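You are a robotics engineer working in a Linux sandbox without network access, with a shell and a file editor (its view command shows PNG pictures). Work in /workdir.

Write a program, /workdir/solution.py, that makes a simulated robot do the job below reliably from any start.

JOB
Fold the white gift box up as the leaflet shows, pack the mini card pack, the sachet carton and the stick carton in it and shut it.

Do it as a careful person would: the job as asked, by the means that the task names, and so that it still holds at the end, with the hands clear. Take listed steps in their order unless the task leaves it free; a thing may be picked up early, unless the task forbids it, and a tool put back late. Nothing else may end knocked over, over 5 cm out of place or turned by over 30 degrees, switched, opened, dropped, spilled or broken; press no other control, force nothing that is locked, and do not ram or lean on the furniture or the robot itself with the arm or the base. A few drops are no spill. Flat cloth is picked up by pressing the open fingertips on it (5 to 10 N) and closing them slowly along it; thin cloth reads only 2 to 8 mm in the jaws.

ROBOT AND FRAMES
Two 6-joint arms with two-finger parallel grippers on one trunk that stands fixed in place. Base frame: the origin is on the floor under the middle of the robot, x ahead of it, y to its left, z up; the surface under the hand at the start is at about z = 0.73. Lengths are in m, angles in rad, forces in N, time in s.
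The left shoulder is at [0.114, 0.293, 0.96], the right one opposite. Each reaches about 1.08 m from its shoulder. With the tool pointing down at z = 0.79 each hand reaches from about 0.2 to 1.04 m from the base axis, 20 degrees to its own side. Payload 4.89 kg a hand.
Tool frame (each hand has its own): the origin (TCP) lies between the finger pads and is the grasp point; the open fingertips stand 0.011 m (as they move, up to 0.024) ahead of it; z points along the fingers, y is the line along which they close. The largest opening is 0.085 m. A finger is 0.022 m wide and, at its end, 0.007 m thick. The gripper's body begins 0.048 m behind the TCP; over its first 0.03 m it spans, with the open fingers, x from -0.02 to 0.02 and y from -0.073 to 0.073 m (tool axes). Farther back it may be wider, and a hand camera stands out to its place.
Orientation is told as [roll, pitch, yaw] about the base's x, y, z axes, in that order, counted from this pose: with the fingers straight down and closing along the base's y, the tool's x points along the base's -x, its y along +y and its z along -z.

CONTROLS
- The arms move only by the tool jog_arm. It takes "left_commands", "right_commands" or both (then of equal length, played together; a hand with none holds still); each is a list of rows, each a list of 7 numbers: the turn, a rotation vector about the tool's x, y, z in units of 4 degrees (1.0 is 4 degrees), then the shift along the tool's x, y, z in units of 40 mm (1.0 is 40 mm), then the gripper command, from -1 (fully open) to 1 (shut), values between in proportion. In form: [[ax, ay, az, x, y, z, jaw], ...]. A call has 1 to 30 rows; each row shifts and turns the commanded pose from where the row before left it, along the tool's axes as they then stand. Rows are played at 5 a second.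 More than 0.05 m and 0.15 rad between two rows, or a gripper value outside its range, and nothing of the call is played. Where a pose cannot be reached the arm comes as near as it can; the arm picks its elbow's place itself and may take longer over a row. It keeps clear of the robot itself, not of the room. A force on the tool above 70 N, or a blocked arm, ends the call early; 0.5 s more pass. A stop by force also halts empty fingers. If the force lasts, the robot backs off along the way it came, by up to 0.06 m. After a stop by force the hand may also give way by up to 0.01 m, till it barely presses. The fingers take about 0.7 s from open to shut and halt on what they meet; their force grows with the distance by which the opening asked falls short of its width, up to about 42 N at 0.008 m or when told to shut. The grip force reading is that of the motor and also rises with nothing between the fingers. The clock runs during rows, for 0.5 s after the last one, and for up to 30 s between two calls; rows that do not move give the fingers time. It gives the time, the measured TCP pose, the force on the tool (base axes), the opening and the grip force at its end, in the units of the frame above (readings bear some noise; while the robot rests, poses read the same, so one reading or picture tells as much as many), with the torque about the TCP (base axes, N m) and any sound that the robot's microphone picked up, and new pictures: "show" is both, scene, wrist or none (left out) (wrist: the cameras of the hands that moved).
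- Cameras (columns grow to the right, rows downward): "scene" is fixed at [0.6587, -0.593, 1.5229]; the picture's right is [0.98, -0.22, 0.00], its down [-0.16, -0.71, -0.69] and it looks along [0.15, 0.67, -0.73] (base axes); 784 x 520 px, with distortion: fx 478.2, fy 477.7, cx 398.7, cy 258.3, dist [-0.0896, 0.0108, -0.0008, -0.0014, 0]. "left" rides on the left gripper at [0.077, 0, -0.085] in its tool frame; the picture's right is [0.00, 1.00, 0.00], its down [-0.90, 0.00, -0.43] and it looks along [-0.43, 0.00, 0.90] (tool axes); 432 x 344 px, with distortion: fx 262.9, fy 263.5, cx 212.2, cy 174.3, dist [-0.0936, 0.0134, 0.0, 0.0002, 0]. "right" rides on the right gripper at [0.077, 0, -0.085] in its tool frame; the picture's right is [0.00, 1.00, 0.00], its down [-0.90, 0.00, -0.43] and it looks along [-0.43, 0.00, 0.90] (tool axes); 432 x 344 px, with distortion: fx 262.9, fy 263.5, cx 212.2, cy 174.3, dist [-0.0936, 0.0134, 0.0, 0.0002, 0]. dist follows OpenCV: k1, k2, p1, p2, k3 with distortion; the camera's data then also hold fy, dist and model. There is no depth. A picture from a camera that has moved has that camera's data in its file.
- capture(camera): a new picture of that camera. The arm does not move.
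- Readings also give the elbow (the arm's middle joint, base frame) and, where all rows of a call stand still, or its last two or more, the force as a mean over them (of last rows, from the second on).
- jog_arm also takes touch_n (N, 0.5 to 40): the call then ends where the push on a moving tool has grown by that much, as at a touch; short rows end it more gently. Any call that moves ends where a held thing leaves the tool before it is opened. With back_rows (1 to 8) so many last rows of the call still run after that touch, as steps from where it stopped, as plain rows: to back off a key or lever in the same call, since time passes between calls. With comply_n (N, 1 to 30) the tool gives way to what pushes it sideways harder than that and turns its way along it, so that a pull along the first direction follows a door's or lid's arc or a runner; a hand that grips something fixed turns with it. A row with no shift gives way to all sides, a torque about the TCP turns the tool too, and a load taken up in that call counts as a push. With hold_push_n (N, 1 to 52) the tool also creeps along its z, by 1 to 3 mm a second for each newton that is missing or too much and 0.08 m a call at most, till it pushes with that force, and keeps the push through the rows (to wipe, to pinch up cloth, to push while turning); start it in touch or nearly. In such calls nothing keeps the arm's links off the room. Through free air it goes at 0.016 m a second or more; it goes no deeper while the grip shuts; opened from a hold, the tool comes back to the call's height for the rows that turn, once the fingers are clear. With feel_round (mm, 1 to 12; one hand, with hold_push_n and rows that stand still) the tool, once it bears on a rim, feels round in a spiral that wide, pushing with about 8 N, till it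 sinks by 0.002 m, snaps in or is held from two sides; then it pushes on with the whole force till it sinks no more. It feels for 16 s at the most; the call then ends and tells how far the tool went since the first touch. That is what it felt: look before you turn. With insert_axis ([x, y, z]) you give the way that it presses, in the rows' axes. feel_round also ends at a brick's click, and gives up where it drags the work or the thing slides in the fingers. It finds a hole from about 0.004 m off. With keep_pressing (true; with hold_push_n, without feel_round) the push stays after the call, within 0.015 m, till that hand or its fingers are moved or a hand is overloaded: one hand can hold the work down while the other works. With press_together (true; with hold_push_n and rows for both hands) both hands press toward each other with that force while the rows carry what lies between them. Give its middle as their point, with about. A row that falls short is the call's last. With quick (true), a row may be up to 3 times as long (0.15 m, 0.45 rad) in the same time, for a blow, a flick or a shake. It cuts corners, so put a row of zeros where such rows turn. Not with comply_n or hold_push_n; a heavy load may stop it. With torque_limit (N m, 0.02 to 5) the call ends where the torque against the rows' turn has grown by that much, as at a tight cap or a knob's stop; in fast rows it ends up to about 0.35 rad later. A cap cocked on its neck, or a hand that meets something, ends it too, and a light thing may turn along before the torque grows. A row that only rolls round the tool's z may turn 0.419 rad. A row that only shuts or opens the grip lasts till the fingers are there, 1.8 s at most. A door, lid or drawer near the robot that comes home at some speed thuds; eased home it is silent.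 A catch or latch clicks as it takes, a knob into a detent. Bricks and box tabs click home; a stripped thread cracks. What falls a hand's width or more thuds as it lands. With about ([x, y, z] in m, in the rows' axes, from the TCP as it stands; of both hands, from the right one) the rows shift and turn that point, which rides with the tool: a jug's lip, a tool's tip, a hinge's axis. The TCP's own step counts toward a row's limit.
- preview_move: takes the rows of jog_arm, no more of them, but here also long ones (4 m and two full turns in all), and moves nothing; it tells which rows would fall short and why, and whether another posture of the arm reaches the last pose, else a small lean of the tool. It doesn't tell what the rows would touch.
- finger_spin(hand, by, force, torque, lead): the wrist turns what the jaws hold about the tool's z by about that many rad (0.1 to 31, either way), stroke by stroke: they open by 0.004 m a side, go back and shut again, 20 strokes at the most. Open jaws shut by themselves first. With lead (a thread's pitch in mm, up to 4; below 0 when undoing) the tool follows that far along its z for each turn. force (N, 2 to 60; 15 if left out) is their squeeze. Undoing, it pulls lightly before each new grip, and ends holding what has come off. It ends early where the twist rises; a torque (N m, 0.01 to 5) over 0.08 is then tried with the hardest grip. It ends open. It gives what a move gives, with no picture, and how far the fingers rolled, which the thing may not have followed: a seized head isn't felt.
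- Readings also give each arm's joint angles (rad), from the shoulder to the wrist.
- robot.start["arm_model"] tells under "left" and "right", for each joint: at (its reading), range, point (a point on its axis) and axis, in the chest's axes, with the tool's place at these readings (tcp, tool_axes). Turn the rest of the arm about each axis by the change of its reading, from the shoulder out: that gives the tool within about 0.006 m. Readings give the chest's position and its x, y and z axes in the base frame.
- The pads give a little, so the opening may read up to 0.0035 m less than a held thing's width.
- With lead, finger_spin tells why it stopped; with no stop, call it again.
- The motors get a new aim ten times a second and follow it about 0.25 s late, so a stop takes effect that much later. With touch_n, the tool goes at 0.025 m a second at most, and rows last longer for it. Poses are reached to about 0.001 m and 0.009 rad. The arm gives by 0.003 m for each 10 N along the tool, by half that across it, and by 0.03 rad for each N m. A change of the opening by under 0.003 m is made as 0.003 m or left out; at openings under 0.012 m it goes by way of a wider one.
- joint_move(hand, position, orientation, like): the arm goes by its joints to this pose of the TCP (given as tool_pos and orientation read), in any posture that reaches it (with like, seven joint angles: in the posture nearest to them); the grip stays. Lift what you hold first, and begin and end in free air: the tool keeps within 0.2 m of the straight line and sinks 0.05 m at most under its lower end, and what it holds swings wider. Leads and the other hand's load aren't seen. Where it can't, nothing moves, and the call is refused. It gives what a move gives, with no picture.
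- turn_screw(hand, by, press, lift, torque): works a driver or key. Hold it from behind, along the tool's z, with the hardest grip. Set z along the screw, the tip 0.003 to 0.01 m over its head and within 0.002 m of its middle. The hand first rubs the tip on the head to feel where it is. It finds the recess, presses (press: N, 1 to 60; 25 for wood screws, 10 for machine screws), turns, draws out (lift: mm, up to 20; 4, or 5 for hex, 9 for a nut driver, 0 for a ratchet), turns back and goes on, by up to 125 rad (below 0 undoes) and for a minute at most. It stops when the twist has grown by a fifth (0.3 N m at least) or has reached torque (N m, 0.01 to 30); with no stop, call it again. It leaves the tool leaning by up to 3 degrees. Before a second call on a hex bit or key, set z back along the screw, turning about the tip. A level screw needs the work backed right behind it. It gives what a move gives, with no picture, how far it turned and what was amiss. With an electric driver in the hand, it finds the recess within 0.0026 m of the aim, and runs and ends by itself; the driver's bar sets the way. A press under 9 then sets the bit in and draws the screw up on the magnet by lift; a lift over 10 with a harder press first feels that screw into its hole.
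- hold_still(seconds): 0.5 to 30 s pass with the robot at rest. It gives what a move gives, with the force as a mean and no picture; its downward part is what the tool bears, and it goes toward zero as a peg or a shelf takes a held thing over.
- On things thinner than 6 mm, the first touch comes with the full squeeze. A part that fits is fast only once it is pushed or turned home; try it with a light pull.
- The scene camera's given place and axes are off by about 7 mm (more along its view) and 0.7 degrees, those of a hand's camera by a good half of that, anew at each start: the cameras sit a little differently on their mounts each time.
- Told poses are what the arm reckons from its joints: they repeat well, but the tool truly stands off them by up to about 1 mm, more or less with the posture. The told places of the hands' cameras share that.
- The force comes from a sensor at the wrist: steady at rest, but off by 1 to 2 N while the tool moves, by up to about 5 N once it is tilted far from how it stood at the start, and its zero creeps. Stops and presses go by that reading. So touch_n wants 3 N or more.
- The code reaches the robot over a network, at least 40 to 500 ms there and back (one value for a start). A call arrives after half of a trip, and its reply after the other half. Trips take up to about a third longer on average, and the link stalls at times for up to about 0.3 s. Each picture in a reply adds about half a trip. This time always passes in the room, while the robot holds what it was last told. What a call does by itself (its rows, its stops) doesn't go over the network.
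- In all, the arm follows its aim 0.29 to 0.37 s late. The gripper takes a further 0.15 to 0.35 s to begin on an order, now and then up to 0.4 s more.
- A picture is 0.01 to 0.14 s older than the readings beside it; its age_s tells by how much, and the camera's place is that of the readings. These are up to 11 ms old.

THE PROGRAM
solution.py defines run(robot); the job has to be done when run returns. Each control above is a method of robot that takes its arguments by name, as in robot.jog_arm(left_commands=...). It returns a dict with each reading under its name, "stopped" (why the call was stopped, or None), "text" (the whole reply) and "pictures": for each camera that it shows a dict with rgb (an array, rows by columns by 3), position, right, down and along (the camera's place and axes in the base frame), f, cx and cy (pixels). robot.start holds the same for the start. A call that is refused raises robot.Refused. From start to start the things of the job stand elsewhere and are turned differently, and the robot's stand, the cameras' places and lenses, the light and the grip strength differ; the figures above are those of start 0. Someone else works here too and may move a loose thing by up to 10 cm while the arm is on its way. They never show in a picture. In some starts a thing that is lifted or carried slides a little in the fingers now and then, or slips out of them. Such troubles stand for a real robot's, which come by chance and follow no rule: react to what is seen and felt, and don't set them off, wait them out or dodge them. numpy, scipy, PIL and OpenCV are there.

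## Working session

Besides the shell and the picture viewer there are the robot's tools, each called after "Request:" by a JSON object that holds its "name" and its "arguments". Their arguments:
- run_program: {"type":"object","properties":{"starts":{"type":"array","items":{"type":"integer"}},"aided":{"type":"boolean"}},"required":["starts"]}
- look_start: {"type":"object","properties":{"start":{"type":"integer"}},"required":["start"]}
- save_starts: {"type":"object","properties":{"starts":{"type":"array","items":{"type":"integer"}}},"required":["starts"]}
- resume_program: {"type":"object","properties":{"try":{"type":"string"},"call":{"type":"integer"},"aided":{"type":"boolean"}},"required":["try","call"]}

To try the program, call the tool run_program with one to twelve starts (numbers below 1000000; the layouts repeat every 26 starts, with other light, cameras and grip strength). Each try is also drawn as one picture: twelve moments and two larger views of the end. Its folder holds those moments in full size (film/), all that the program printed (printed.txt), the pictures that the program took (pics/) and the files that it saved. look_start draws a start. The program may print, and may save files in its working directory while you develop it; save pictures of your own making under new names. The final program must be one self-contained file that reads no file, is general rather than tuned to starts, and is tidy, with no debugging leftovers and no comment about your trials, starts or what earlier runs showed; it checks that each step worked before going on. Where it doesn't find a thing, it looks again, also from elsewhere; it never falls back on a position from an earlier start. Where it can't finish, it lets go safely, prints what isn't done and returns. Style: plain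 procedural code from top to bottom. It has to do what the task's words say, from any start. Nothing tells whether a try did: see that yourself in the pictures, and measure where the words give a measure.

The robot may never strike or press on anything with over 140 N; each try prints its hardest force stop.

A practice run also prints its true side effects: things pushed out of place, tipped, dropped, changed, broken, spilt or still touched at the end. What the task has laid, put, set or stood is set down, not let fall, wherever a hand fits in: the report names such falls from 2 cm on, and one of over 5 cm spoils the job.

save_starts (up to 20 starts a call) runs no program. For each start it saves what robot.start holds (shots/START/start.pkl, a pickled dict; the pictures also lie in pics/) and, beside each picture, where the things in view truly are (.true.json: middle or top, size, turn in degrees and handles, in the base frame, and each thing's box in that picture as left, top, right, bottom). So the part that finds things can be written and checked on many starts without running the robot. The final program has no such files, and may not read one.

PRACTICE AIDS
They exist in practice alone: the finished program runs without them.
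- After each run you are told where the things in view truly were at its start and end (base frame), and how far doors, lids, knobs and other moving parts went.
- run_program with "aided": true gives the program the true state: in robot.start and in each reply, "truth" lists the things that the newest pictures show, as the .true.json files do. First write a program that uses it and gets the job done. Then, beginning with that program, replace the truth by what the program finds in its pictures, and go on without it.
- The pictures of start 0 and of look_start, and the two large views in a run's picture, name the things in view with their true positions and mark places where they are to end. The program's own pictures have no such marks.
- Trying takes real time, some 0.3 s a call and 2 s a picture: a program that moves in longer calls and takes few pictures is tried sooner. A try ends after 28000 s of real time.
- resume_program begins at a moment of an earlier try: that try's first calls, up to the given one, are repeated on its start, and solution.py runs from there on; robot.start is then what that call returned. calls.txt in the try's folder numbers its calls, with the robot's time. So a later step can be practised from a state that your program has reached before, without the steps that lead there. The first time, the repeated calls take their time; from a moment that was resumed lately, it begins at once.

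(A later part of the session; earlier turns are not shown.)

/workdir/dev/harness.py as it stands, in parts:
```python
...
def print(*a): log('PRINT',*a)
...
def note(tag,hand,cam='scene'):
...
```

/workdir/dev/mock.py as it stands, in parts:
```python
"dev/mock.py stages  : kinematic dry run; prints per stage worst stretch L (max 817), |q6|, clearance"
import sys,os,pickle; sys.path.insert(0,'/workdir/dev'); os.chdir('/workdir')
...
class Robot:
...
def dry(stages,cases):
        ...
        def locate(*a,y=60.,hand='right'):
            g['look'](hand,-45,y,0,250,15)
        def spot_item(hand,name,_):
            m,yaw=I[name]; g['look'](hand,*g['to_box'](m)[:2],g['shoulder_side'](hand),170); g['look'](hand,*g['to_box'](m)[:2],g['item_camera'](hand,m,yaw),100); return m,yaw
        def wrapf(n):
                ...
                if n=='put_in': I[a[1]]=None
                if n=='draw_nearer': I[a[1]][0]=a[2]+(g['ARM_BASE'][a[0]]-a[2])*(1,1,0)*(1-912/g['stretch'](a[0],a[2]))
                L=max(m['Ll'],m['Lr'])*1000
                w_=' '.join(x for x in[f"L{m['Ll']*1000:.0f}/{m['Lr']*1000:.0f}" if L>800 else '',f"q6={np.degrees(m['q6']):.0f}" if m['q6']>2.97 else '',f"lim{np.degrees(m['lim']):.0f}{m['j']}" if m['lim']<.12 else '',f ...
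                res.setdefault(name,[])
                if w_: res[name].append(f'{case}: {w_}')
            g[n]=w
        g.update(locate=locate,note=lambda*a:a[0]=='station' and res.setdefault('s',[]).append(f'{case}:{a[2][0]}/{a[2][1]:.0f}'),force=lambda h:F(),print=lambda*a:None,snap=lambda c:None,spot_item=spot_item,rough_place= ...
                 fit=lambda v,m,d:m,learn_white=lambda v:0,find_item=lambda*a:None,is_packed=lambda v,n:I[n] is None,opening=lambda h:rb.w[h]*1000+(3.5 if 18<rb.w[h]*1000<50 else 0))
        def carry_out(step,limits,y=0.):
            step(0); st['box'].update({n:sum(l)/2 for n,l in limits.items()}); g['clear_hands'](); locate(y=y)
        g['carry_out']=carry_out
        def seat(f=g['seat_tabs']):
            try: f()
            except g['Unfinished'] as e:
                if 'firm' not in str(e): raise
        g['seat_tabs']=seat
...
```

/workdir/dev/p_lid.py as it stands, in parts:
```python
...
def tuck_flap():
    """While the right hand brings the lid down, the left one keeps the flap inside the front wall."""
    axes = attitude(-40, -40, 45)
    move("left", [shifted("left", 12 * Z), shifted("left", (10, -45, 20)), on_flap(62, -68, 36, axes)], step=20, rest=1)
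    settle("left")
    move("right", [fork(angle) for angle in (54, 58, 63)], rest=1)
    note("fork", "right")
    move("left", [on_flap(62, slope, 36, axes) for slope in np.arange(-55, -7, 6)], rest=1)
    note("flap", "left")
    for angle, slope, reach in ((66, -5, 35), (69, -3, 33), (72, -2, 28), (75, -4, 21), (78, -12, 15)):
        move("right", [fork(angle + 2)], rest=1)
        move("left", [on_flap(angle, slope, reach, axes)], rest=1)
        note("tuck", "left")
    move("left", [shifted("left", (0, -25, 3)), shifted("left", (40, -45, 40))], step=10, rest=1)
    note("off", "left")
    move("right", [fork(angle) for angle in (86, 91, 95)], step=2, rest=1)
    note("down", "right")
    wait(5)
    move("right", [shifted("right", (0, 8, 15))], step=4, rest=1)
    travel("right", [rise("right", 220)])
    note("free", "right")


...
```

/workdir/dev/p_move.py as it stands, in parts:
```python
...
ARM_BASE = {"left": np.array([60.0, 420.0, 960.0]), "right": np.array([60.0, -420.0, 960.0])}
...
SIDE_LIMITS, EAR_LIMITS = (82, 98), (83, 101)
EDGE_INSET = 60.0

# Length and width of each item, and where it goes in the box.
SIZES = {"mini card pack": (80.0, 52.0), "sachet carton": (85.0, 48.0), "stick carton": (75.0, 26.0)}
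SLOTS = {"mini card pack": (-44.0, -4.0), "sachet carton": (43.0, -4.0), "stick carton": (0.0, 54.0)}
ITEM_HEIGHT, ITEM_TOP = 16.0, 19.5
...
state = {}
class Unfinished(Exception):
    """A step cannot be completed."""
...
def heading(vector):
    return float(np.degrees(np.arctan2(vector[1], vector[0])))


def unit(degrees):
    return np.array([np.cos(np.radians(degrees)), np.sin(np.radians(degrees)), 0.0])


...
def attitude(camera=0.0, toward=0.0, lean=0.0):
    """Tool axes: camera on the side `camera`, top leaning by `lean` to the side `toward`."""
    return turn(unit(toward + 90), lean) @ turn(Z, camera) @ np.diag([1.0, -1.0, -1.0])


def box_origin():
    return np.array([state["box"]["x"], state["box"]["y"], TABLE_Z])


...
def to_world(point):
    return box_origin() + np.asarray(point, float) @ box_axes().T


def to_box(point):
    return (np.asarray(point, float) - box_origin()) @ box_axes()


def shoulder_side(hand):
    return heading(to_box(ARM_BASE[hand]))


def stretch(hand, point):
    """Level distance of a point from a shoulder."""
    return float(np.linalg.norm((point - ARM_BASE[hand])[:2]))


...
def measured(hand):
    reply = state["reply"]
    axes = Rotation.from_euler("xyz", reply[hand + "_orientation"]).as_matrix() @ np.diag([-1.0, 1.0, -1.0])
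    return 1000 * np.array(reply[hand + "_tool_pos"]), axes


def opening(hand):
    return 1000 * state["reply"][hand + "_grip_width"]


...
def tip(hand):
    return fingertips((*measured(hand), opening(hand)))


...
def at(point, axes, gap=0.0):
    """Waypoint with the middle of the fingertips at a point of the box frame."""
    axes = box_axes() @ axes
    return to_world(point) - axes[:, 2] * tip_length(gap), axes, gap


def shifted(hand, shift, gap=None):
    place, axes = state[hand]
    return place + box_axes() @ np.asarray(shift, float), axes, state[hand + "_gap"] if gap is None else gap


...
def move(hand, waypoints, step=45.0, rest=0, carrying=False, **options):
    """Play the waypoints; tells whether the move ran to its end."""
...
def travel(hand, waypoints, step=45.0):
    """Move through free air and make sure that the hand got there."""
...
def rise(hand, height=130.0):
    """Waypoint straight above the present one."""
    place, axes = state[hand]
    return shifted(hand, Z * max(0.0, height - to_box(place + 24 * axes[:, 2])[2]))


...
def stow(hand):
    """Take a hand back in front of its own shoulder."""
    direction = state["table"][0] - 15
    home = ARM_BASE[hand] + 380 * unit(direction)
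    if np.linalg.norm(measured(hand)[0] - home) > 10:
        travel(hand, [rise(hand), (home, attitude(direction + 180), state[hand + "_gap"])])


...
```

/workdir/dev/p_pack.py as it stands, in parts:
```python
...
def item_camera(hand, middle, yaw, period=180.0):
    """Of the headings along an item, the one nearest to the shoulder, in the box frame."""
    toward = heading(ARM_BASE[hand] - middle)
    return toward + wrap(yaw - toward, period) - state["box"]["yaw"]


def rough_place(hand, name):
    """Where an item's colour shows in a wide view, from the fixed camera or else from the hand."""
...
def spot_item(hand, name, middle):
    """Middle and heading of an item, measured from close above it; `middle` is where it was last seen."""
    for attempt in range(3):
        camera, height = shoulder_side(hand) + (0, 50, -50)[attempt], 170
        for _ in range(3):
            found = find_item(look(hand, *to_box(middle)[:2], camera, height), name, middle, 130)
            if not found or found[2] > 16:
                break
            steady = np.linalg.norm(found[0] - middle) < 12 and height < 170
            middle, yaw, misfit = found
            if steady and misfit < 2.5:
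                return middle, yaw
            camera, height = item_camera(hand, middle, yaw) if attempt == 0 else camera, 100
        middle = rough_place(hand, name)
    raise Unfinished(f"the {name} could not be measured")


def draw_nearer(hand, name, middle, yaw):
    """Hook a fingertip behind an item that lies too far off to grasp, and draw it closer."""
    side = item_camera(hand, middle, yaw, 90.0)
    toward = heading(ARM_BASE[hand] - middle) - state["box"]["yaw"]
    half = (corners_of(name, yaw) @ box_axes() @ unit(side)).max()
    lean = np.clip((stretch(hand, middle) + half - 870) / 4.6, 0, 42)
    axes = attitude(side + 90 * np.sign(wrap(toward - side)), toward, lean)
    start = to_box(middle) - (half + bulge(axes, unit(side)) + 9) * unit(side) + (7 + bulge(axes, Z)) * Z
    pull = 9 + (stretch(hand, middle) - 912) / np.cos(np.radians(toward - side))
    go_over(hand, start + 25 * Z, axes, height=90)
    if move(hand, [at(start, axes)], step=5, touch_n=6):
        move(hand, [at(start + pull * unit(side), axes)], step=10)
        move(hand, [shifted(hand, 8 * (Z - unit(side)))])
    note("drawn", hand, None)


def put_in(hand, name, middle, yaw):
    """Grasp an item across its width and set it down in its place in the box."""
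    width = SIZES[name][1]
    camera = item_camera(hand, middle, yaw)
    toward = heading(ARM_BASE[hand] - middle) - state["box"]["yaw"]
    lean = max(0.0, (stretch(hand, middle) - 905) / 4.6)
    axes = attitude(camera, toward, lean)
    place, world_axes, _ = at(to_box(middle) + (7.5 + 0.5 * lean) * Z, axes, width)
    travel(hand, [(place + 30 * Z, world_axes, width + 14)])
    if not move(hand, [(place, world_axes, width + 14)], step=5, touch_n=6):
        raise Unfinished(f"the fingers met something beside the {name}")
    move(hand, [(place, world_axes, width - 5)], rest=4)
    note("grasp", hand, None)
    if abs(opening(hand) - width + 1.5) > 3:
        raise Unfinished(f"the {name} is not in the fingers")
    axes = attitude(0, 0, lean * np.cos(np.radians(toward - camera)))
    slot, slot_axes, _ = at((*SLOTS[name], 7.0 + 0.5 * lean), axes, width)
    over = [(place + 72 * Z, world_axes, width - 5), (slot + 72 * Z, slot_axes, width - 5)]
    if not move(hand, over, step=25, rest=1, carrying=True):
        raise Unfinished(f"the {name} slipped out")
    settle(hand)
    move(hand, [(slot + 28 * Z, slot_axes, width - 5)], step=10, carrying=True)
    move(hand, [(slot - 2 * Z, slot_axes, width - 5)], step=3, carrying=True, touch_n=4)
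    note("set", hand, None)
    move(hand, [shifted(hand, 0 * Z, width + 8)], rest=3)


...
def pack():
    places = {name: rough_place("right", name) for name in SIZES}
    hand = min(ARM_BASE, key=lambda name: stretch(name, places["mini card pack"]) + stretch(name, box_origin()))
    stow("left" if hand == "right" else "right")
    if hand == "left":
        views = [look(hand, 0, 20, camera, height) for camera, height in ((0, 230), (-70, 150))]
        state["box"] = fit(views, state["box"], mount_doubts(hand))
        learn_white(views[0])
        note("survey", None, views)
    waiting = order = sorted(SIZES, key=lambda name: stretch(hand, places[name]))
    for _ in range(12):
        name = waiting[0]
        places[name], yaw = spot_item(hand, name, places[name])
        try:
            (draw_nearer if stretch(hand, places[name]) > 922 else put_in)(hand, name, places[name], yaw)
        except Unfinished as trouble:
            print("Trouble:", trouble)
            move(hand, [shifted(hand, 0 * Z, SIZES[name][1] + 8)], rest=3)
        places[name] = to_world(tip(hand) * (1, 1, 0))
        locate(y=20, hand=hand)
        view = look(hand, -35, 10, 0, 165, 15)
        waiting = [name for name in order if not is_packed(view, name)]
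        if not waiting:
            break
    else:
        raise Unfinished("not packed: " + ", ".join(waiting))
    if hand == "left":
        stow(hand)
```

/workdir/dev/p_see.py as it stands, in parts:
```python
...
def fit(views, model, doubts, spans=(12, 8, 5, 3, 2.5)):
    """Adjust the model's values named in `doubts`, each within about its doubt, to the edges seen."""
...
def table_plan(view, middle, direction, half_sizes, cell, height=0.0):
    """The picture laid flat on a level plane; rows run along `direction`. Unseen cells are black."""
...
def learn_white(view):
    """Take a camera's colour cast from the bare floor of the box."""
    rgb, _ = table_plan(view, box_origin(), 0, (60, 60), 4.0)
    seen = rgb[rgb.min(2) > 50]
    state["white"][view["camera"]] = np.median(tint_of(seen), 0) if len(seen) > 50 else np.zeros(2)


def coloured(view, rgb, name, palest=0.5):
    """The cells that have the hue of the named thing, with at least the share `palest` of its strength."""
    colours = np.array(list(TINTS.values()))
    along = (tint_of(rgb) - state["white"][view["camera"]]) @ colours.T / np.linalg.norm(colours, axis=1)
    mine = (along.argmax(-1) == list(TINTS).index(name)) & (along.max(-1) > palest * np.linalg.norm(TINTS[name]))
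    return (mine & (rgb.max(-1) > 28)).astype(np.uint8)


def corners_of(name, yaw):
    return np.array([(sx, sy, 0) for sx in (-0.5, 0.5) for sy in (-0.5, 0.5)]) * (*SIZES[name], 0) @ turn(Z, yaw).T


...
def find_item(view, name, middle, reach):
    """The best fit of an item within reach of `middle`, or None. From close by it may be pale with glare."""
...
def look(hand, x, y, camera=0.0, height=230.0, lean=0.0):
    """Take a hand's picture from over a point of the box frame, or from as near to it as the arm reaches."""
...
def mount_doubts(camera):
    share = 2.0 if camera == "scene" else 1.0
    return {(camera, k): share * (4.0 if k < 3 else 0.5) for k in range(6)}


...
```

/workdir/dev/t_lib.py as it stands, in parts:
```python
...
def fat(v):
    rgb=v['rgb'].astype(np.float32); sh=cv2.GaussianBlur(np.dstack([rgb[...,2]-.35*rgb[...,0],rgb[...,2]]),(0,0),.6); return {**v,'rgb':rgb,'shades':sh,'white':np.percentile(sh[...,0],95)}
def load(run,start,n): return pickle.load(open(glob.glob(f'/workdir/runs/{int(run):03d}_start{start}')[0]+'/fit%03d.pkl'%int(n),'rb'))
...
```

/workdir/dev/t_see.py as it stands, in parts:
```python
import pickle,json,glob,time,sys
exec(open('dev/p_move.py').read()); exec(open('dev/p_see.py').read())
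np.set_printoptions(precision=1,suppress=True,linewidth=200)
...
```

```bash
cd /workdir; dev/last 1 . 150 | sed 's/ wt:86.91 iw:94.88//' | head -80
```

```text
#### runs/044_start22
== pack t628 04:51:21 cpu0
 item mini s none 1
 item2 mini r [2 -346] r11.2 err [-15.7 -17.4] -6 z742
 item3 sach s [11 -434] r11.6 err [-10.8 -11.1] -5 z742
 item stic s none 4
 item5 stic r [-2 -305] r0.7 err [0.6 1.6] -1 z742
 item6 stic r [-2 -305] r0.5 err [0.3 1.3] -1 z742
 item7 stic r [-4 -305] r0.5 err [1.4 0.5] -0 z742
grasp r t652 [-4 -305 7] e [-0.3 -0.1 -0.1] F [0 0 0] w25.5 
 stop r [-0 54 7] F [-0 0 1] stopped in row 10 (right hand): the force on the tool changed by as mu
set r t662 [-0 54 7] e [0 0 0] F [-0 0 1] w25.5 
 fit8 t666 moved [-0.1 0.1] -0.0 sh0.92 err [0.8 -1.9] 0.1 l:5/-1
 item9 stic r [0 52] r0.4 err [0.7 1] 0 z741
 item10 mini r [4 -372] r0.5 err [1.3 2.2] -0 z742
 item11 mini r [4 -371] r2.0 err [0.7 1.5] -2 z742
drawn r t684 [3 -365 19] e [-0.3 0.1 -0.2] F [0 -0 -2] w0.0 
 fit12 t688 moved [-0.2 0.3] -0.0 sh0.92 err [0.6 -1.6] 0.1 l:5/-1
 item13 stic r [0 51] r0.4 err [1 1.4] 1 z741
 item14 mini r [1 -317] r0.6 err [0.9 1.1] -0 z742
 item15 mini r [0 -318] r0.5 err [1.7 0.7] 0 z742
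grasp r t705 [1 -317 8] e [0.2 0.4 0.4] F [-0 1 -1] w52.0 
 stop r [-44 -3 7] F [-0 0 1] stopped in row 10 (right hand): the force on the tool changed by as mu
set r t714 [-44 -3 7] e [0 0 0] F [-0 0 1] w52.0 
 fit16 t718 moved [0.2 -0.3] 0.0 sh0.92 err [0.7 -1.9] 0.1 l:5/-1
 item17 stic r [0 52] r0.5 err [1.1 1.5] 0 z741
 item17 mini r [-44 -5] r0.4 err [0.5 1.3] 1 z741
 item18 sach r [12 -451] r0.7 err [1.1 1.8] -0 z742
 item19 sach s [13 -434] r11.8 err [-12.4 -9.7] -20 z742
 item20 sach r [32 -433] r12.2 err [-26.7 3] 87 z742
 item21 sach s [11 -433] r11.7 err [-11 -11.4] -5 z742
 item22 sach r [21 -450] r5.5 err [-6.1 7] -1 z742
 item23 sach s [13 -434] r11.9 err [-12.3 -9.7] -20 z742
FAIL Unfinished('the sachet carton could not be measured') ['pack:1098', 'spot_item:1031']
left [575.9 19.4 206.1] e [-0.2 -0.2 0.1] F [-0.2 -0.1 0.9] q [39 -13 0 129 116 90 -20]
right [64 -324.9 100.5] e [0 0 0] F [0 0 0] q [18 67 0 30 96 90 57]
time: 744.2
wt:91 fw:90 ns:90 fs:90 nbe:93 fbe:91
```

```bash
cd /workdir; python - <<'E'
s=open('dev/p_pack.py').read()
a=s.index('    for attempt in range(3):\n        camera, height'); b=s.index('def draw_nearer')
s=s[:a]+'''    for swing, height in ((0, 170), (0, 140), (35, 170), (-35, 170)):
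        for _ in range(3):
            found = find_item(look(hand, *to_box(middle)[:2], shoulder_side(hand) + swing, height), name, middle, 130)
            if not found or found[2] > 16:
                break
            steady = np.linalg.norm(found[0] - middle) < 12 and height < 170
            middle, yaw, misfit = found
            beyond = stretch(hand, middle) > GRASP_REACH
            if misfit < 2.5 and (steady or beyond):
                return middle, yaw
            height = 150 if beyond else 100
        middle = rough_place(hand, name)
    raise Unfinished(f"the {name} could not be measured")


'''+s[b:]
s=s.replace("(stretch(hand, middle) - 912)","(stretch(hand, middle) - GRASP_REACH + 10)").replace("> 922 else","> GRASP_REACH else")
open('dev/p_pack.py','w').write(s)
s=open('dev/p_move.py').read().replace('EDGE_INSET = 60.0','EDGE_INSET = 60.0\nGRASP_REACH = 922.0'); open('dev/p_move.py','w').write(s)
E
dev/mk pack,shut_box 42 lift_lid s=22
```

```text
resume 042_start22 ['218', '627.6', 's', 'hold_still']
```

Request:
{"name": "resume_program", "arguments": {"try": "042_start22", "call": 218, "aided": true}}

```text
start 22: the program ran to its end; ended at 969 s after 179 calls; force stops 0; side effects: none; picture: runs/045_start22/film.png
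truly, at the start (base frame, m): white gift box middle [0.756, -0.331, 0.731], turned 134.0 degrees; mini card pack middle [0.932, -0.037, 0.742], turned -39.0 degrees; white gift box inside top [0.755, -0.332, 0.733], turned 134.0 degrees; sachet carton middle [0.983, 0.025, 0.742], turned -40.0 degrees; stick carton middle [0.89, -0.088, 0.742], turned -38.0 degrees; white gift box right back ear middle [0.588, -0.312, 0.731], turned to 0.0 degrees (shut 90.0, open 0.0); white gift box right lid wing middle [0.515, -0.398, 0.731], turned to 0.0 degrees (shut 90.0, open 0.0); white gift box back wall middle [0.677, -0.408, 0.731], turned to -0.0 degrees (shut 90.0, open 0.0); white gift box lid middle [0.601, -0.481, 0.731], turned to 0.0 degrees (shut 90.0, open 0.0); white gift box right side middle [0.666, -0.237, 0.731], turned to 0.0 degrees (shut 90.0, open 0.0); white gift box lid flap middle [0.528, -0.551, 0.731], turned to 0.0 degrees (shut 90.0, open 0.0); white gift box left back ear middle [0.77, -0.5, 0.731], turned to 0.0 degrees (shut 90.0, open 0.0); white gift box left lid wing middle [0.681, -0.569, 0.731], turned to 0.0 degrees (shut 90.0, open 0.0); white gift box right front ear middle [0.743, -0.162, 0.731], turned to -0.0 degrees (shut 90.0, open 0.0); white gift box front wall middle [0.836, -0.254, 0.731], turned to -0.0 degrees (shut 90.0, open 0.0); white gift box left side middle [0.847, -0.425, 0.731], turned to 0.0 degrees (shut 90.0, open 0.0)
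truly, at the end (base frame, m): white gift box middle [0.673, -0.303, 0.731], turned 135.0 degrees; mini card pack middle [0.709, -0.33, 0.741], turned -45.0 degrees; white gift box inside top [0.672, -0.304, 0.733], turned 135.0 degrees; sachet carton middle [0.647, -0.268, 0.741], turned -44.0 degrees; stick carton middle [0.638, -0.34, 0.741], turned -45.0 degrees; white gift box wall top middle [0.729, -0.247, 0.789], turned to 91.2 degrees (shut 90.0, open 0.0); white gift box left side middle [0.745, -0.374, 0.761], turned to 90.4 degrees (shut 90.0, open 0.0); white gift box left back ear middle [0.669, -0.408, 0.76], turned to 90.7 degrees (shut 90.0, open 0.0); white gift box inner wall middle [0.726, -0.25, 0.761], turned to 88.1 degrees (shut 90.0, open 0.0); white gift box front wall middle [0.731, -0.245, 0.761], turned to 89.5 degrees (shut 90.0, open 0.0); white gift box right back ear middle [0.568, -0.306, 0.761], turned to 93.4 degrees (shut 90.0, open 0.0); white gift box back wall middle [0.597, -0.38, 0.742], turned to 20.3 degrees (shut 90.0, open 0.0); white gift box right side middle [0.601, -0.231, 0.761], turned to 89.6 degrees (shut 90.0, open 0.0); white gift box left lid wing middle [0.597, -0.514, 0.799], turned to 95.3 degrees (shut 90.0, open 0.0); white gift box lid middle [0.526, -0.45, 0.777], turned to -0.7 degrees (shut 90.0, open 0.0); white gift box right lid wing middle [0.462, -0.38, 0.799], turned to 95.7 degrees (shut 90.0, open 0.0)
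truly, parts that move: white gift box right back ear turns from 90 (shut) to 0 (open) degrees: 0 at the start, 0 to 93.4 on the way, 93.4 at the end; white gift box right lid wing turns from 90 (shut) to 0 (open) degrees: 0 at the start, 0 to 95.7 on the way, 95.7 at the end; white gift box back wall turns from 90 (shut) to 0 (open) degrees: -0 at the start, -0 to 20.4 on the way, 20.3 at the end; white gift box lid turns from 90 (shut) to 0 (open) degrees: 0 at the start, -0.7 to 0 on the way, -0.7 at the end; white gift box right side turns from 90 (shut) to 0 (open) degrees: 0 at the start, 0 to 89.6 on the way, 89.6 at the end; white gift box lid flap turns from 90 (shut) to 0 (open) degrees: 0 at the start, 0 to 77.3 on the way, 77.3 at the end; white gift box left back ear turns from 90 (shut) to 0 (open) degrees: 0 at the start, 0 to 90.8 on the way, 90.7 at the end; white gift box left lid wing turns from 90 (shut) to 0 (open) degrees: 0 at the start, 0 to 95.3 on the way, 95.3 at the end
```

```bash
cd /workdir; dev/last 1 . 170 | sed 's/ wt:86.91 iw:94.88//; s/ \(wt\|iw\|fw\|[nf][fb]e\|ns\|fs\):\(8[6-9]\|9[0-4]\)//g' | tail -n +22 | head -70
```

```text
 stop r [-44 -4 6] F [-2 0 1] stopped in row 10 (right hand): the force on the tool changed by as mu
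set r t710 [-44 -4 6] e [0 0 0] F [-2 0 1] w52.0 
 fit15 t715 moved [0.1 0.2] 0.0 sh0.92 err [0.8 -1.8] 0.1 l:5/-1
 item16 stic r [-2 52] r0.4 err [0.8 0.9] 1 z741
 item16 mini r [-45 -6] r0.5 err [0.8 0.9] 1 z741
 item17 sach r [12 -451] r0.6 err [1 1.8] -0 z742
drawn r t732 [4 -364 21] e [-0.3 0.4 -0.2] F [-0 -0 -0] w0.0 
 fit18 t736 moved [-0.4 0.1] -0.0 sh0.92 err [0.4 -1.8] 0.1 l:4/-1
 item19 stic r [-2 51] r0.4 err [0.8 1] 1 z741
 item19 mini r [-45 -6] r0.5 err [1.1 1.2] 1 z741
 item20 sach r [-2 -315] r0.4 err [0.5 1.5] -1 z742
 item21 sach r [-1 -315] r0.4 err [0.5 1.5] -1 z742
grasp r t752 [-2 -316 7] e [-0.5 -0.7 0.1] F [1 -0 0] w47.3 
 stop r [43 -4 6] F [-0 -0 2] stopped in row 10 (right hand): the force on the tool changed by as mu
set r t762 [43 -4 6] e [0 0 0] F [-0 -0 2] w47.3 
 fit22 t767 moved [0.1 0.3] -0.0 sh0.92 err [0.6 -1.5] 0.0
 item23 stic r [-2 51] r0.4 err [0.7 1.2] 1 z741
 item23 mini r [-45 -6] r0.5 err [0.6 1.2] 1 z741
 item24 sach r [42 -5] r0.8 err [0.5 -0.4] -2 z741
 item25 sach r [42 -6] r0.7 err [0.8 0.6] -1 z741
grasp r t783 [42 -6 8] e [0.1 -0.1 0.3] F [0 -0 -0] w47.6 
 stop r [42 -4 8] F [-1 0 1] stopped in row 10 (right hand): the force on the tool changed by as mu
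set r t790 [42 -4 8] e [0 0 0] F [-1 0 1] w47.6 
 fit26 t795 moved [0 0.1] 0.0 sh0.91 err [0.6 -1.4] 0.1
 item27 stic r [-2 51] r0.4 err [0.7 1.2] 1 z741
 item27 mini r [-45 -6] r0.5 err [0.5 1.1] 1 z741
 item28 sach r [42 -4] r0.8 err [0.9 0.1] -1 z741
 item29 sach r [42 -5] r0.6 err [1.4 0.8] -2 z741
grasp r t812 [42 -5 8] e [0.2 0.4 0.1] F [-0 0 -0] w47.6 
 stop r [44 -5 8] F [0 -0 1] stopped in row 10 (right hand): the force on the tool changed by as mu
set r t818 [44 -5 8] e [0 0 0] F [0 -0 1] w47.6 
 fit30 t823 moved [0.1 -0.1] -0.0 sh0.91 err [0.7 -1.5] 0.0 fwg:90/95
 item31 stic r [-2 51] r0.4 err [0.8 0.8] 1 z741
 item31 mini r [-45 -6] r0.4 err [0.9 1] 1 z741
 item32 sach r [42 -5] r0.9 err [1 -0.9] -2 z741
 item33 sach r [43 -6] r0.8 err [1.3 -0.1] -2 z741
grasp r t840 [43 -6 8] e [-0.3 -0 0.9] F [-0 0 1] w47.6 
 stop r [43 -5 8] F [-0 1 2] stopped in row 10 (right hand): the force on the tool changed by as mu
set r t846 [43 -5 8] e [0 0 0] F [-0 1 2] w47.6 
 fit34 t851 moved [-0.2 0] 0.0 sh0.91 err [0.5 -1.5] 0.0 fwg:90/95
 item35 stic r [-2 51] r0.4 err [0.9 1.2] 1 z741
 item35 mini r [-45 -6] r0.4 err [1 0.9] 1 z741
 item36 sach r [43 -5] r1.2 err [0.8 -1.3] -1 z741
 item37 sach r [44 -5] r0.8 err [0.4 0.1] -0 z741
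grasp r t868 [44 -5 8] e [0.3 0.8 0.6] F [-0 0 -0] w47.3 
 stop r [43 -4 8] F [-0 0 0] stopped in row 10 (right hand): the force on the tool changed by as mu
set r t874 [43 -4 8] e [0 0 0] F [-0 0 0] w47.3 
 fit38 t879 moved [-0.2 -0.3] -0.0 sh0.91 err [0.3 -1.8] 0.0 fwg:90/95
 item39 stic r [-2 51] r0.4 err [0.8 1] 1 z741
 item39 mini r [-45 -6] r0.5 err [0.8 0.8] 1 z741
 item40 sach r [42 -4] r0.7 err [1.4 0.2] -1 z741
 item41 sach r [43 -5] r0.7 err [1.2 1] -1 z741
grasp r t896 [43 -4 8] e [0.1 0.5 0.1] F [-0 -0 -0] w47.6 
 stop r [42 -4 17] F [0 -0 1] stopped in row 8 (right hand): the force on the tool changed by as muc
set r t902 [42 -4 17] e [0 0 0] F [0 -0 1] w47.3 
 fit42 t907 moved [0.4 -0.3] 0.0 sh0.92 err [0.7 -2] 0.1 l:4/-1 fwg:90/95
 item43 stic r [-2 51] r0.4 err [1.2 0.9] 1 z741
 item43 mini r [-45 -6] r0.5 err [1 1] 1 z741
 item44 sach r [41 -4] r0.6 err [0.6 0.1] -1 z741
 item45 sach r [42 -5] r0.6 err [0.8 0.9] -1 z741
grasp r t924 [42 -4 9] e [0.4 0.4 1.3] F [0 -0 1] w47.6 
 stop r [43 -4 8] F [0 0 1] stopped in row 10 (right hand): the force on the tool changed by as mu
set r t930 [43 -4 8] e [0 0 0] F [0 0 1] w47.6 
 fit46 t935 moved [-0.3 0.1] -0.0 sh0.92 err [0.5 -1.9] 0.0 l:4/-1 fwg:90/95
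 item47 stic r [-2 51] r0.4 err [0.9 1.1] 1 z741
 item47 mini r [-45 -6] r0.5 err [0.9 1.2] 1 z741
 item48 sach r [42 -5] r0.8 err [0.9 -0.3] -1 z741
 item49 sach r [42 -6] r0.7 err [1 0.5] -2 z741
grasp r t952 [42 -5 8] e [0.2 0.5 0.8] F [-0 1 0] w47.6 
 stop r [43 -4 8] F [-1 0 1] stopped in row 10 (right hand): the force on the tool changed by as mu
```

```bash
cd /workdir; cat > /tmp/t.py <<'E'
exec(open('/workdir/dev/t_lib.py').read())
a=load(45,22,23); v=fat(a[1]); state['box']=a[3]; state['white']={}; 
print(a[0],a[2]); learn_white(v); print(state['white'].items()); state['white']['right']=np.array([.03,-.06])
rgb,pts=table_plan(v,to_world((43,-4,0)),0,(130,130),1.,ITEM_TOP)
ims=[rgb.astype(np.uint8)[:,:,::-1]]+[np.dstack([coloured(v,rgb,'sachet carton',p)*255]*3) for p in(.5,.35,.22)]
cv2.imwrite('dev/m1.png',np.vstack([np.hstack(ims),cv2.resize(a[1]['rgb'][:,:,::-1],(1044,831))[:600]]))
E
python /tmp/t.py
```

```text
item stick carton
dict_items([('right', array([ 0.1, -0.1], dtype=float32))])
```

View /workdir/dev/m1.png

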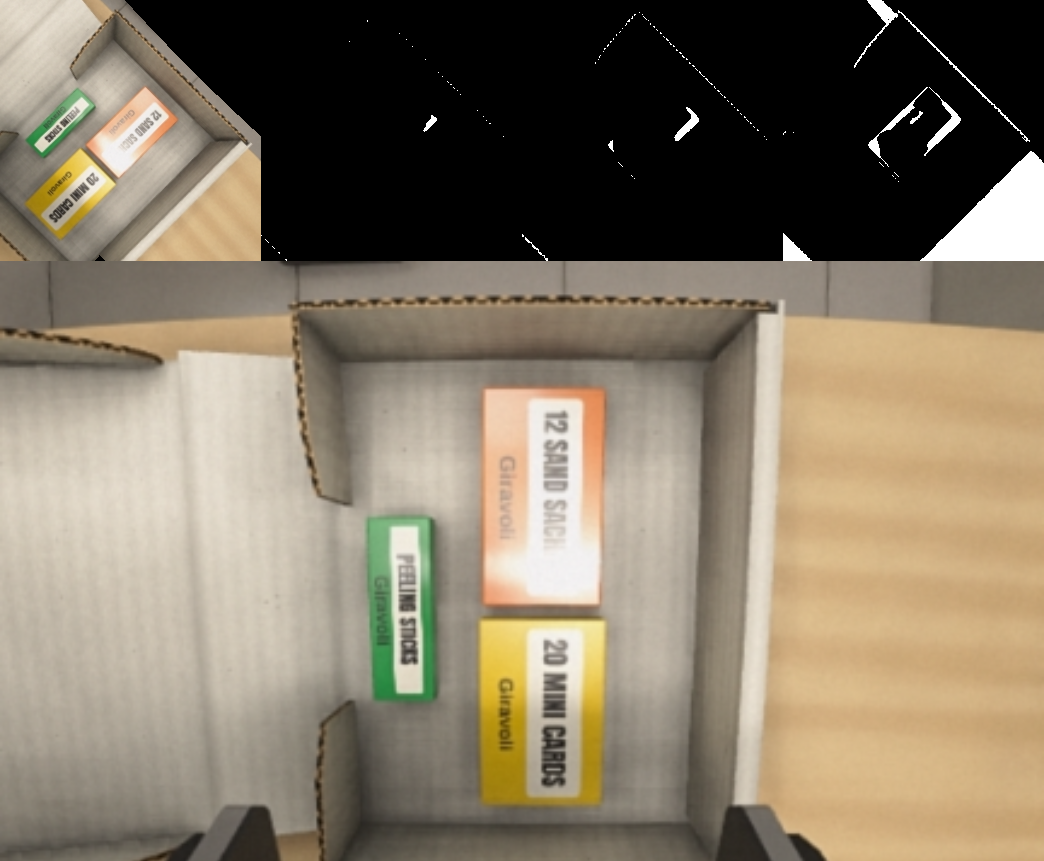

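```bash
cd /workdir; python - <<'E'
s=open('dev/p_pack.py').read()
a=s.index('def put_in')
s=s[:a]+'''def carry(hand, name, place, axes):
    """Carry the held item above the box's walls and lower it onto a place; tells whether it got right down."""
    gap = state[hand + "_gap"]
    if not move(hand, [rise(hand, 78), (place + 73 * Z, axes, gap)], step=25, rest=1, carrying=True):
        raise Unfinished(f"the {name} slipped out")
    for _ in range(2):
        move(hand, [(place - 2 * Z, axes, gap)], step=4, carrying=True, touch_n=6)
        if measured(hand)[0][2] < place[2] + 8:
            return True
    return False


def put_in(hand, name, middle, yaw):
    """Grasp an item across its width and set it down in its place in the box, or else back where it lay."""
    width = SIZES[name][1]
    camera = item_camera(hand, middle, yaw)
    toward = heading(ARM_BASE[hand] - middle) - state["box"]["yaw"]
    lean = max(0.0, (stretch(hand, middle) - 905) / 4.6)
    place, axes, _ = at(to_box(middle) + (7.5 + 0.5 * lean) * Z, attitude(camera, toward, lean), width)
    travel(hand, [(place + 85 * Z, axes, width + 14)])
    if not move(hand, [(place, axes, width + 14)], step=5, touch_n=6):
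        raise Unfinished(f"the fingers met something beside the {name}")
    move(hand, [(place, axes, width - 5)], rest=4)
    note("grasp", hand, None)
    if abs(opening(hand) - width + 0.5) > 2.5:
        raise Unfinished(f"the {name} is not in the fingers")
    slot = at((*SLOTS[name], 7.0 + 0.5 * lean), attitude(0, 0, lean * np.cos(np.radians(toward - camera))), width)
    if not carry(hand, name, *slot[:2]):
        carry(hand, name, place, axes)
        raise Unfinished(f"something is in the way of the {name}")
    note("set", hand, None)


def is_packed(name, middle, yaw):
    """In the box, clear of where the wings and the flap come down."""
    x, y, _ = to_box(middle + corners_of(name, yaw)).T
    return np.abs(x).max() < 93 and -64 < y.min() and y.max() < 77


def pack_item(hand, name, middle):
    for _ in range(7):
        locate(y=20, hand=hand)
        middle, yaw = spot_item(hand, name, middle)
        if is_packed(name, middle, yaw):
            return
        try:
            (draw_nearer if stretch(hand, middle) > GRASP_REACH else put_in)(hand, name, middle, yaw)
        except Unfinished as trouble:
            print("Trouble:", trouble)
        middle = to_world(tip(hand) * (1, 1, 0))
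        move(hand, [shifted(hand, 0 * Z, SIZES[name][1] + 8)], rest=3)
    raise Unfinished(f"the {name} could not be packed")


def pack():
    places = {name: rough_place("right", name) for name in SIZES}
    hand = min(ARM_BASE, key=lambda name: stretch(name, places["mini card pack"]) + stretch(name, box_origin()))
    stow("left" if hand == "right" else "right")
    if hand == "left":
        views = [look(hand, 0, 20, camera, height) for camera, height in ((0, 230), (-70, 150))]
        state["box"] = fit(views, state["box"], mount_doubts(hand))
        learn_white(views[0])
        note("survey", None, views)
    for name in sorted(SIZES, key=lambda name: stretch(hand, places[name])):
        pack_item(hand, name, places[name])
    if hand == "left":
        stow(hand)
'''
s=s.replace('''        move(hand, [shifted(hand, 8 * (Z - unit(side)))])
''','''        move(hand, [shifted(hand, 8 * (Z - unit(side)))])
    travel(hand, [rise(hand, 60)])
''')
open('dev/p_pack.py','w').write(s)
s=open('dev/p_move.py').read().replace('(-44.0, -4.0)','(-45.0, -4.0)'); open('dev/p_move.py','w').write(s)
s=open('dev/mock.py').read().replace("m,yaw=I[name];","m,yaw=I[name] or (g['box_origin'](),0);").replace("is_packed=lambda v,n:I[n] is None","is_packed=lambda n,*a:I[n] is None").replace("(3.5 if","(4.5 if"); open('dev/mock.py','w').write(s)
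E
dev/mk2 0,2 22,20 | grep -E '^(stow|put|draw|close)'; dev/mk pack,shut_box 42 lift_lid s=22
```

```text
put_in 2: L0/805 | 2: L0/805
put_in 22: L0/805 | 22: L0/805
draw_nearer 22: L0/809
resume 042_start22 ['218', '627.6', 's', 'hold_still']
```

Request:
{"name": "resume_program", "arguments": {"try": "042_start22", "call": 218, "aided": true}}

```text
start 22: the program ran to its end; ended at 884 s after 130 calls; force stops 0; side effects: none; picture: runs/046_start22/film.png
truly, at the start (base frame, m): white gift box middle [0.756, -0.331, 0.731], turned 134.0 degrees; mini card pack middle [0.932, -0.037, 0.742], turned -39.0 degrees; white gift box inside top [0.755, -0.332, 0.733], turned 134.0 degrees; sachet carton middle [0.983, 0.025, 0.742], turned -40.0 degrees; stick carton middle [0.89, -0.088, 0.742], turned -38.0 degrees; white gift box right back ear middle [0.588, -0.312, 0.731], turned to 0.0 degrees (shut 90.0, open 0.0); white gift box right lid wing middle [0.515, -0.398, 0.731], turned to 0.0 degrees (shut 90.0, open 0.0); white gift box back wall middle [0.677, -0.408, 0.731], turned to -0.0 degrees (shut 90.0, open 0.0); white gift box lid middle [0.601, -0.481, 0.731], turned to 0.0 degrees (shut 90.0, open 0.0); white gift box right side middle [0.666, -0.237, 0.731], turned to 0.0 degrees (shut 90.0, open 0.0); white gift box lid flap middle [0.528, -0.551, 0.731], turned to 0.0 degrees (shut 90.0, open 0.0); white gift box left back ear middle [0.77, -0.5, 0.731], turned to 0.0 degrees (shut 90.0, open 0.0); white gift box left lid wing middle [0.681, -0.569, 0.731], turned to 0.0 degrees (shut 90.0, open 0.0); white gift box right front ear middle [0.743, -0.162, 0.731], turned to -0.0 degrees (shut 90.0, open 0.0);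 white gift box front wall middle [0.836, -0.254, 0.731], turned to -0.0 degrees (shut 90.0, open 0.0); white gift box left side middle [0.847, -0.425, 0.731], turned to 0.0 degrees (shut 90.0, open 0.0)
truly, at the end (base frame, m): white gift box middle [0.676, -0.3, 0.731], turned 135.0 degrees; sachet carton middle [0.65, -0.266, 0.741], turned -45.0 degrees; stick carton middle [0.639, -0.338, 0.741], turned -45.0 degrees; white gift box lid middle [0.671, -0.305, 0.787], turned to 94.0 degrees (shut 90.0, open 0.0); white gift box wall top middle [0.732, -0.244, 0.789], turned to 91.3 degrees (shut 90.0, open 0.0); white gift box left lid wing middle [0.741, -0.37, 0.764], turned to 95.2 degrees (shut 90.0, open 0.0); white gift box left side middle [0.748, -0.372, 0.761], turned to 90.3 degrees (shut 90.0, open 0.0); white gift box lid flap middle [0.726, -0.25, 0.759], turned to 85.9 degrees (shut 90.0, open 0.0); white gift box inner wall middle [0.729, -0.247, 0.761], turned to 88.0 degrees (shut 90.0, open 0.0); white gift box back wall middle [0.618, -0.359, 0.761], turned to 88.0 degrees (shut 90.0, open 0.0); white gift box front wall middle [0.734, -0.242, 0.761], turned to 89.5 degrees (shut 90.0, open 0.0); white gift box right lid wing middle [0.606, -0.236, 0.764], turned to 95.6 degrees (shut 90.0, open 0.0); white gift box right front ear middle [0.681, -0.194, 0.761], turned to 89.6 degrees (shut 90.0, open 0.0); white gift box right side middle [0.604, -0.228, 0.761], turned to 89.8 degrees (shut 90.0, open 0.0); gift tray middle [0.94, -0.027, 0.736], turned -39.0 degrees; box leaflet middle [0.952, -0.561, 0.863], turned -133.0 degrees
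truly, parts that move: white gift box right back ear turns from 90 (shut) to 0 (open) degrees: 0 at the start, 0 to 93.5 on the way, 90.6 at the end; white gift box right lid wing turns from 90 (shut) to 0 (open) degrees: 0 at the start, 0 to 95.7 on the way, 95.6 at the end; white gift box back wall turns from 90 (shut) to 0 (open) degrees: -0 at the start, -0 to 90.5 on the way, 88 at the end; white gift box lid turns from 90 (shut) to 0 (open) degrees: 0 at the start, -0.6 to 94 on the way, 94 at the end; white gift box right side turns from 90 (shut) to 0 (open) degrees: 0 at the start, 0 to 89.8 on the way, 89.8 at the end; white gift box lid flap turns from 90 (shut) to 0 (open) degrees: 0 at the start, 0 to 109.3 on the way, 85.9 at the end; white gift box left back ear turns from 90 (shut) to 0 (open) degrees: 0 at the start, 0 to 90.8 on the way, 90.7 at the end; white gift box left lid wing turns from 90 (shut) to 0 (open) degrees: 0 at the start, 0 to 95.3 on the way, 95.2 at the end
```

```bash
cd /workdir; cat > dev/tail <<'E'
cd /workdir; dev/last ${3:-1} . 400 | sed -n "/== $1/,\$p" | sed 's/ wt:86.[0-9]* iw:94.[0-9]*//; s/ \(wt\|iw\|fw\|[nf][fb]e\|ns\|fs\):\(8[6-9]\|9[0-4]\)\b//g' | cut -c1-170 | head -${2:-50}
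E
chmod +x dev/tail; dev/last 1 'PRINT|FAIL|set r|=='; dev/tail shut_box 45
```

```text
#### runs/046_start22
== pack t628 04:57:00 cpu0
set r t668 [1 54 7] e [0 0 0] F [-0 -0 0] w25.5 
set r t728 [-45 -4 7] e [-0.4 -0.1 2.4] F [-0 -0 0] w52.0 
set r t792 [44 -5 8] e [1.4 -0.6 3.4] F [-0 0 2] w47.6 
== shut_box t807 04:58:14 cpu3
== shut_box t807 04:58:14 cpu3
pin l t820 [70 -75 68] e [0 0 0] F [4 1 24] w0.0 
lift r t825 [44 135 176] e [-0.7 0.6 -0.5] F [0 1 0] w70.5 l:9 fl:77 nw:96 fwg:95 bw:79
over r t828 [44 18 129] e [-0.9 0.8 -0.3] F [0 2 1] w70.5 l:49 nw:96 fl:77 bw:90 fwg:95
fork r t833 [44 61 74] e [-0.8 0.9 0.4] F [1 1 3] w70.5 l:49 bw:90 nw:96 fl:77 fwg:95
fork r t838 [43 57 67] e [-1.6 0.8 0.2] F [-1 1 3] w70.5 bw:90 fl:77 l:59 nw:96 fwg:95
flap l t841 [46 -74 89] e [-0.7 -0.4 -0.4] F [0 -2 1] w0.0 fl:106 bw:90 l:60 nw:96
tuck l t844 [46 -73 80] e [-0.7 -0.1 0.2] F [-0 -1 1] w0.0 fl:109 bw:89 l:67 nw:96
tuck l t847 [46 -75 73] e [-1 -0.1 -0.4] F [-1 -1 0] w0.0 fl:107 bw:89 l:69 nw:96
tuck l t850 [46 -77 71] e [-0.7 -0.1 -0.1] F [1 -1 0] w0.0 fl:104 bw:89 l:72 nw:96
tuck l t854 [47 -79 70] e [-0.2 0.1 -0.5] F [-1 -2 -1] w0.0 bw:90 fl:100 l:74 nw:96
tuck l t856 [46 -83 69] e [-0.6 -0.3 -0.2] F [-0 -0 -1] w0.0 bw:90 fl:97 l:78 nw:96
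off l t860 [86 -128 109] e [-0.8 -0.7 0] F [-0 0 -0] w0.0 bw:89 l:78 nw:96 fl:97
down r t863 [44 53 40] e [-1 0.7 0.6] F [-1 -0 5] w70.7 bw:89 l:94 nw:96 fl:86
free r t874 [44 61 227] e [0 0 0] F [0 0 0] w70.5 fl:86 nw:96 l:94 bw:88
 fit28 t881 moved [-0.4 -3.4] -0.2 sh0.94 err [0.4 -1.6] -0.0 bw:88/88 l:93/94 fl:75/86 fwg:90/95
DONE t884 04:58:57
```

View /workdir/runs/046_start22/film.png

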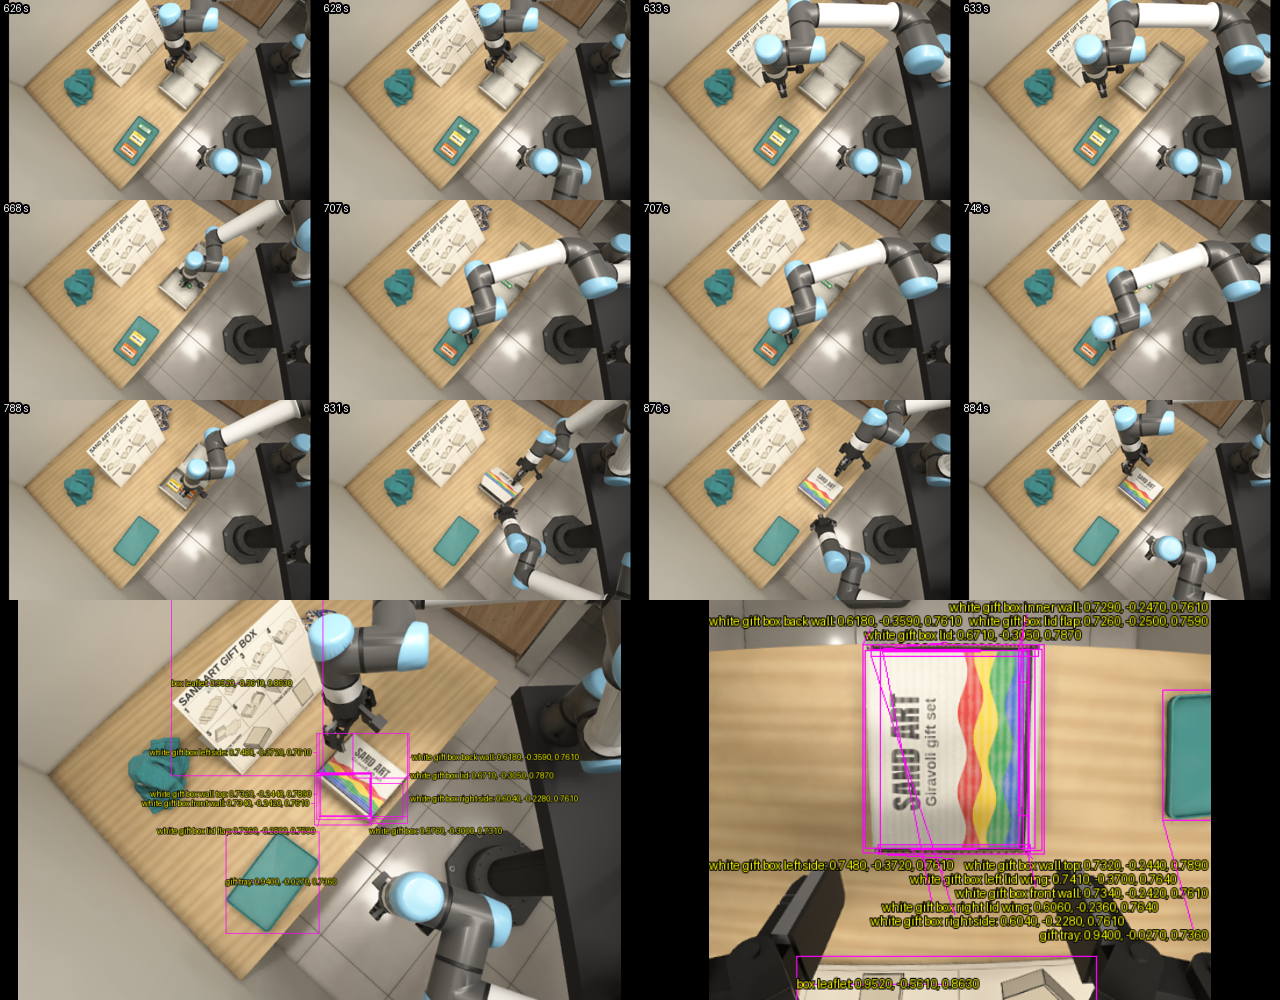

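```bash
cd /workdir; sed -i 's/for angle in (86, 91, 95)/for angle in (86, 90, 93.5)/' dev/p_lid.py; mkdir -p bak; cp dev/p_*.py bak/; dev/mk $(cat dev/ALL) v=0
```

```text
(no output)
```

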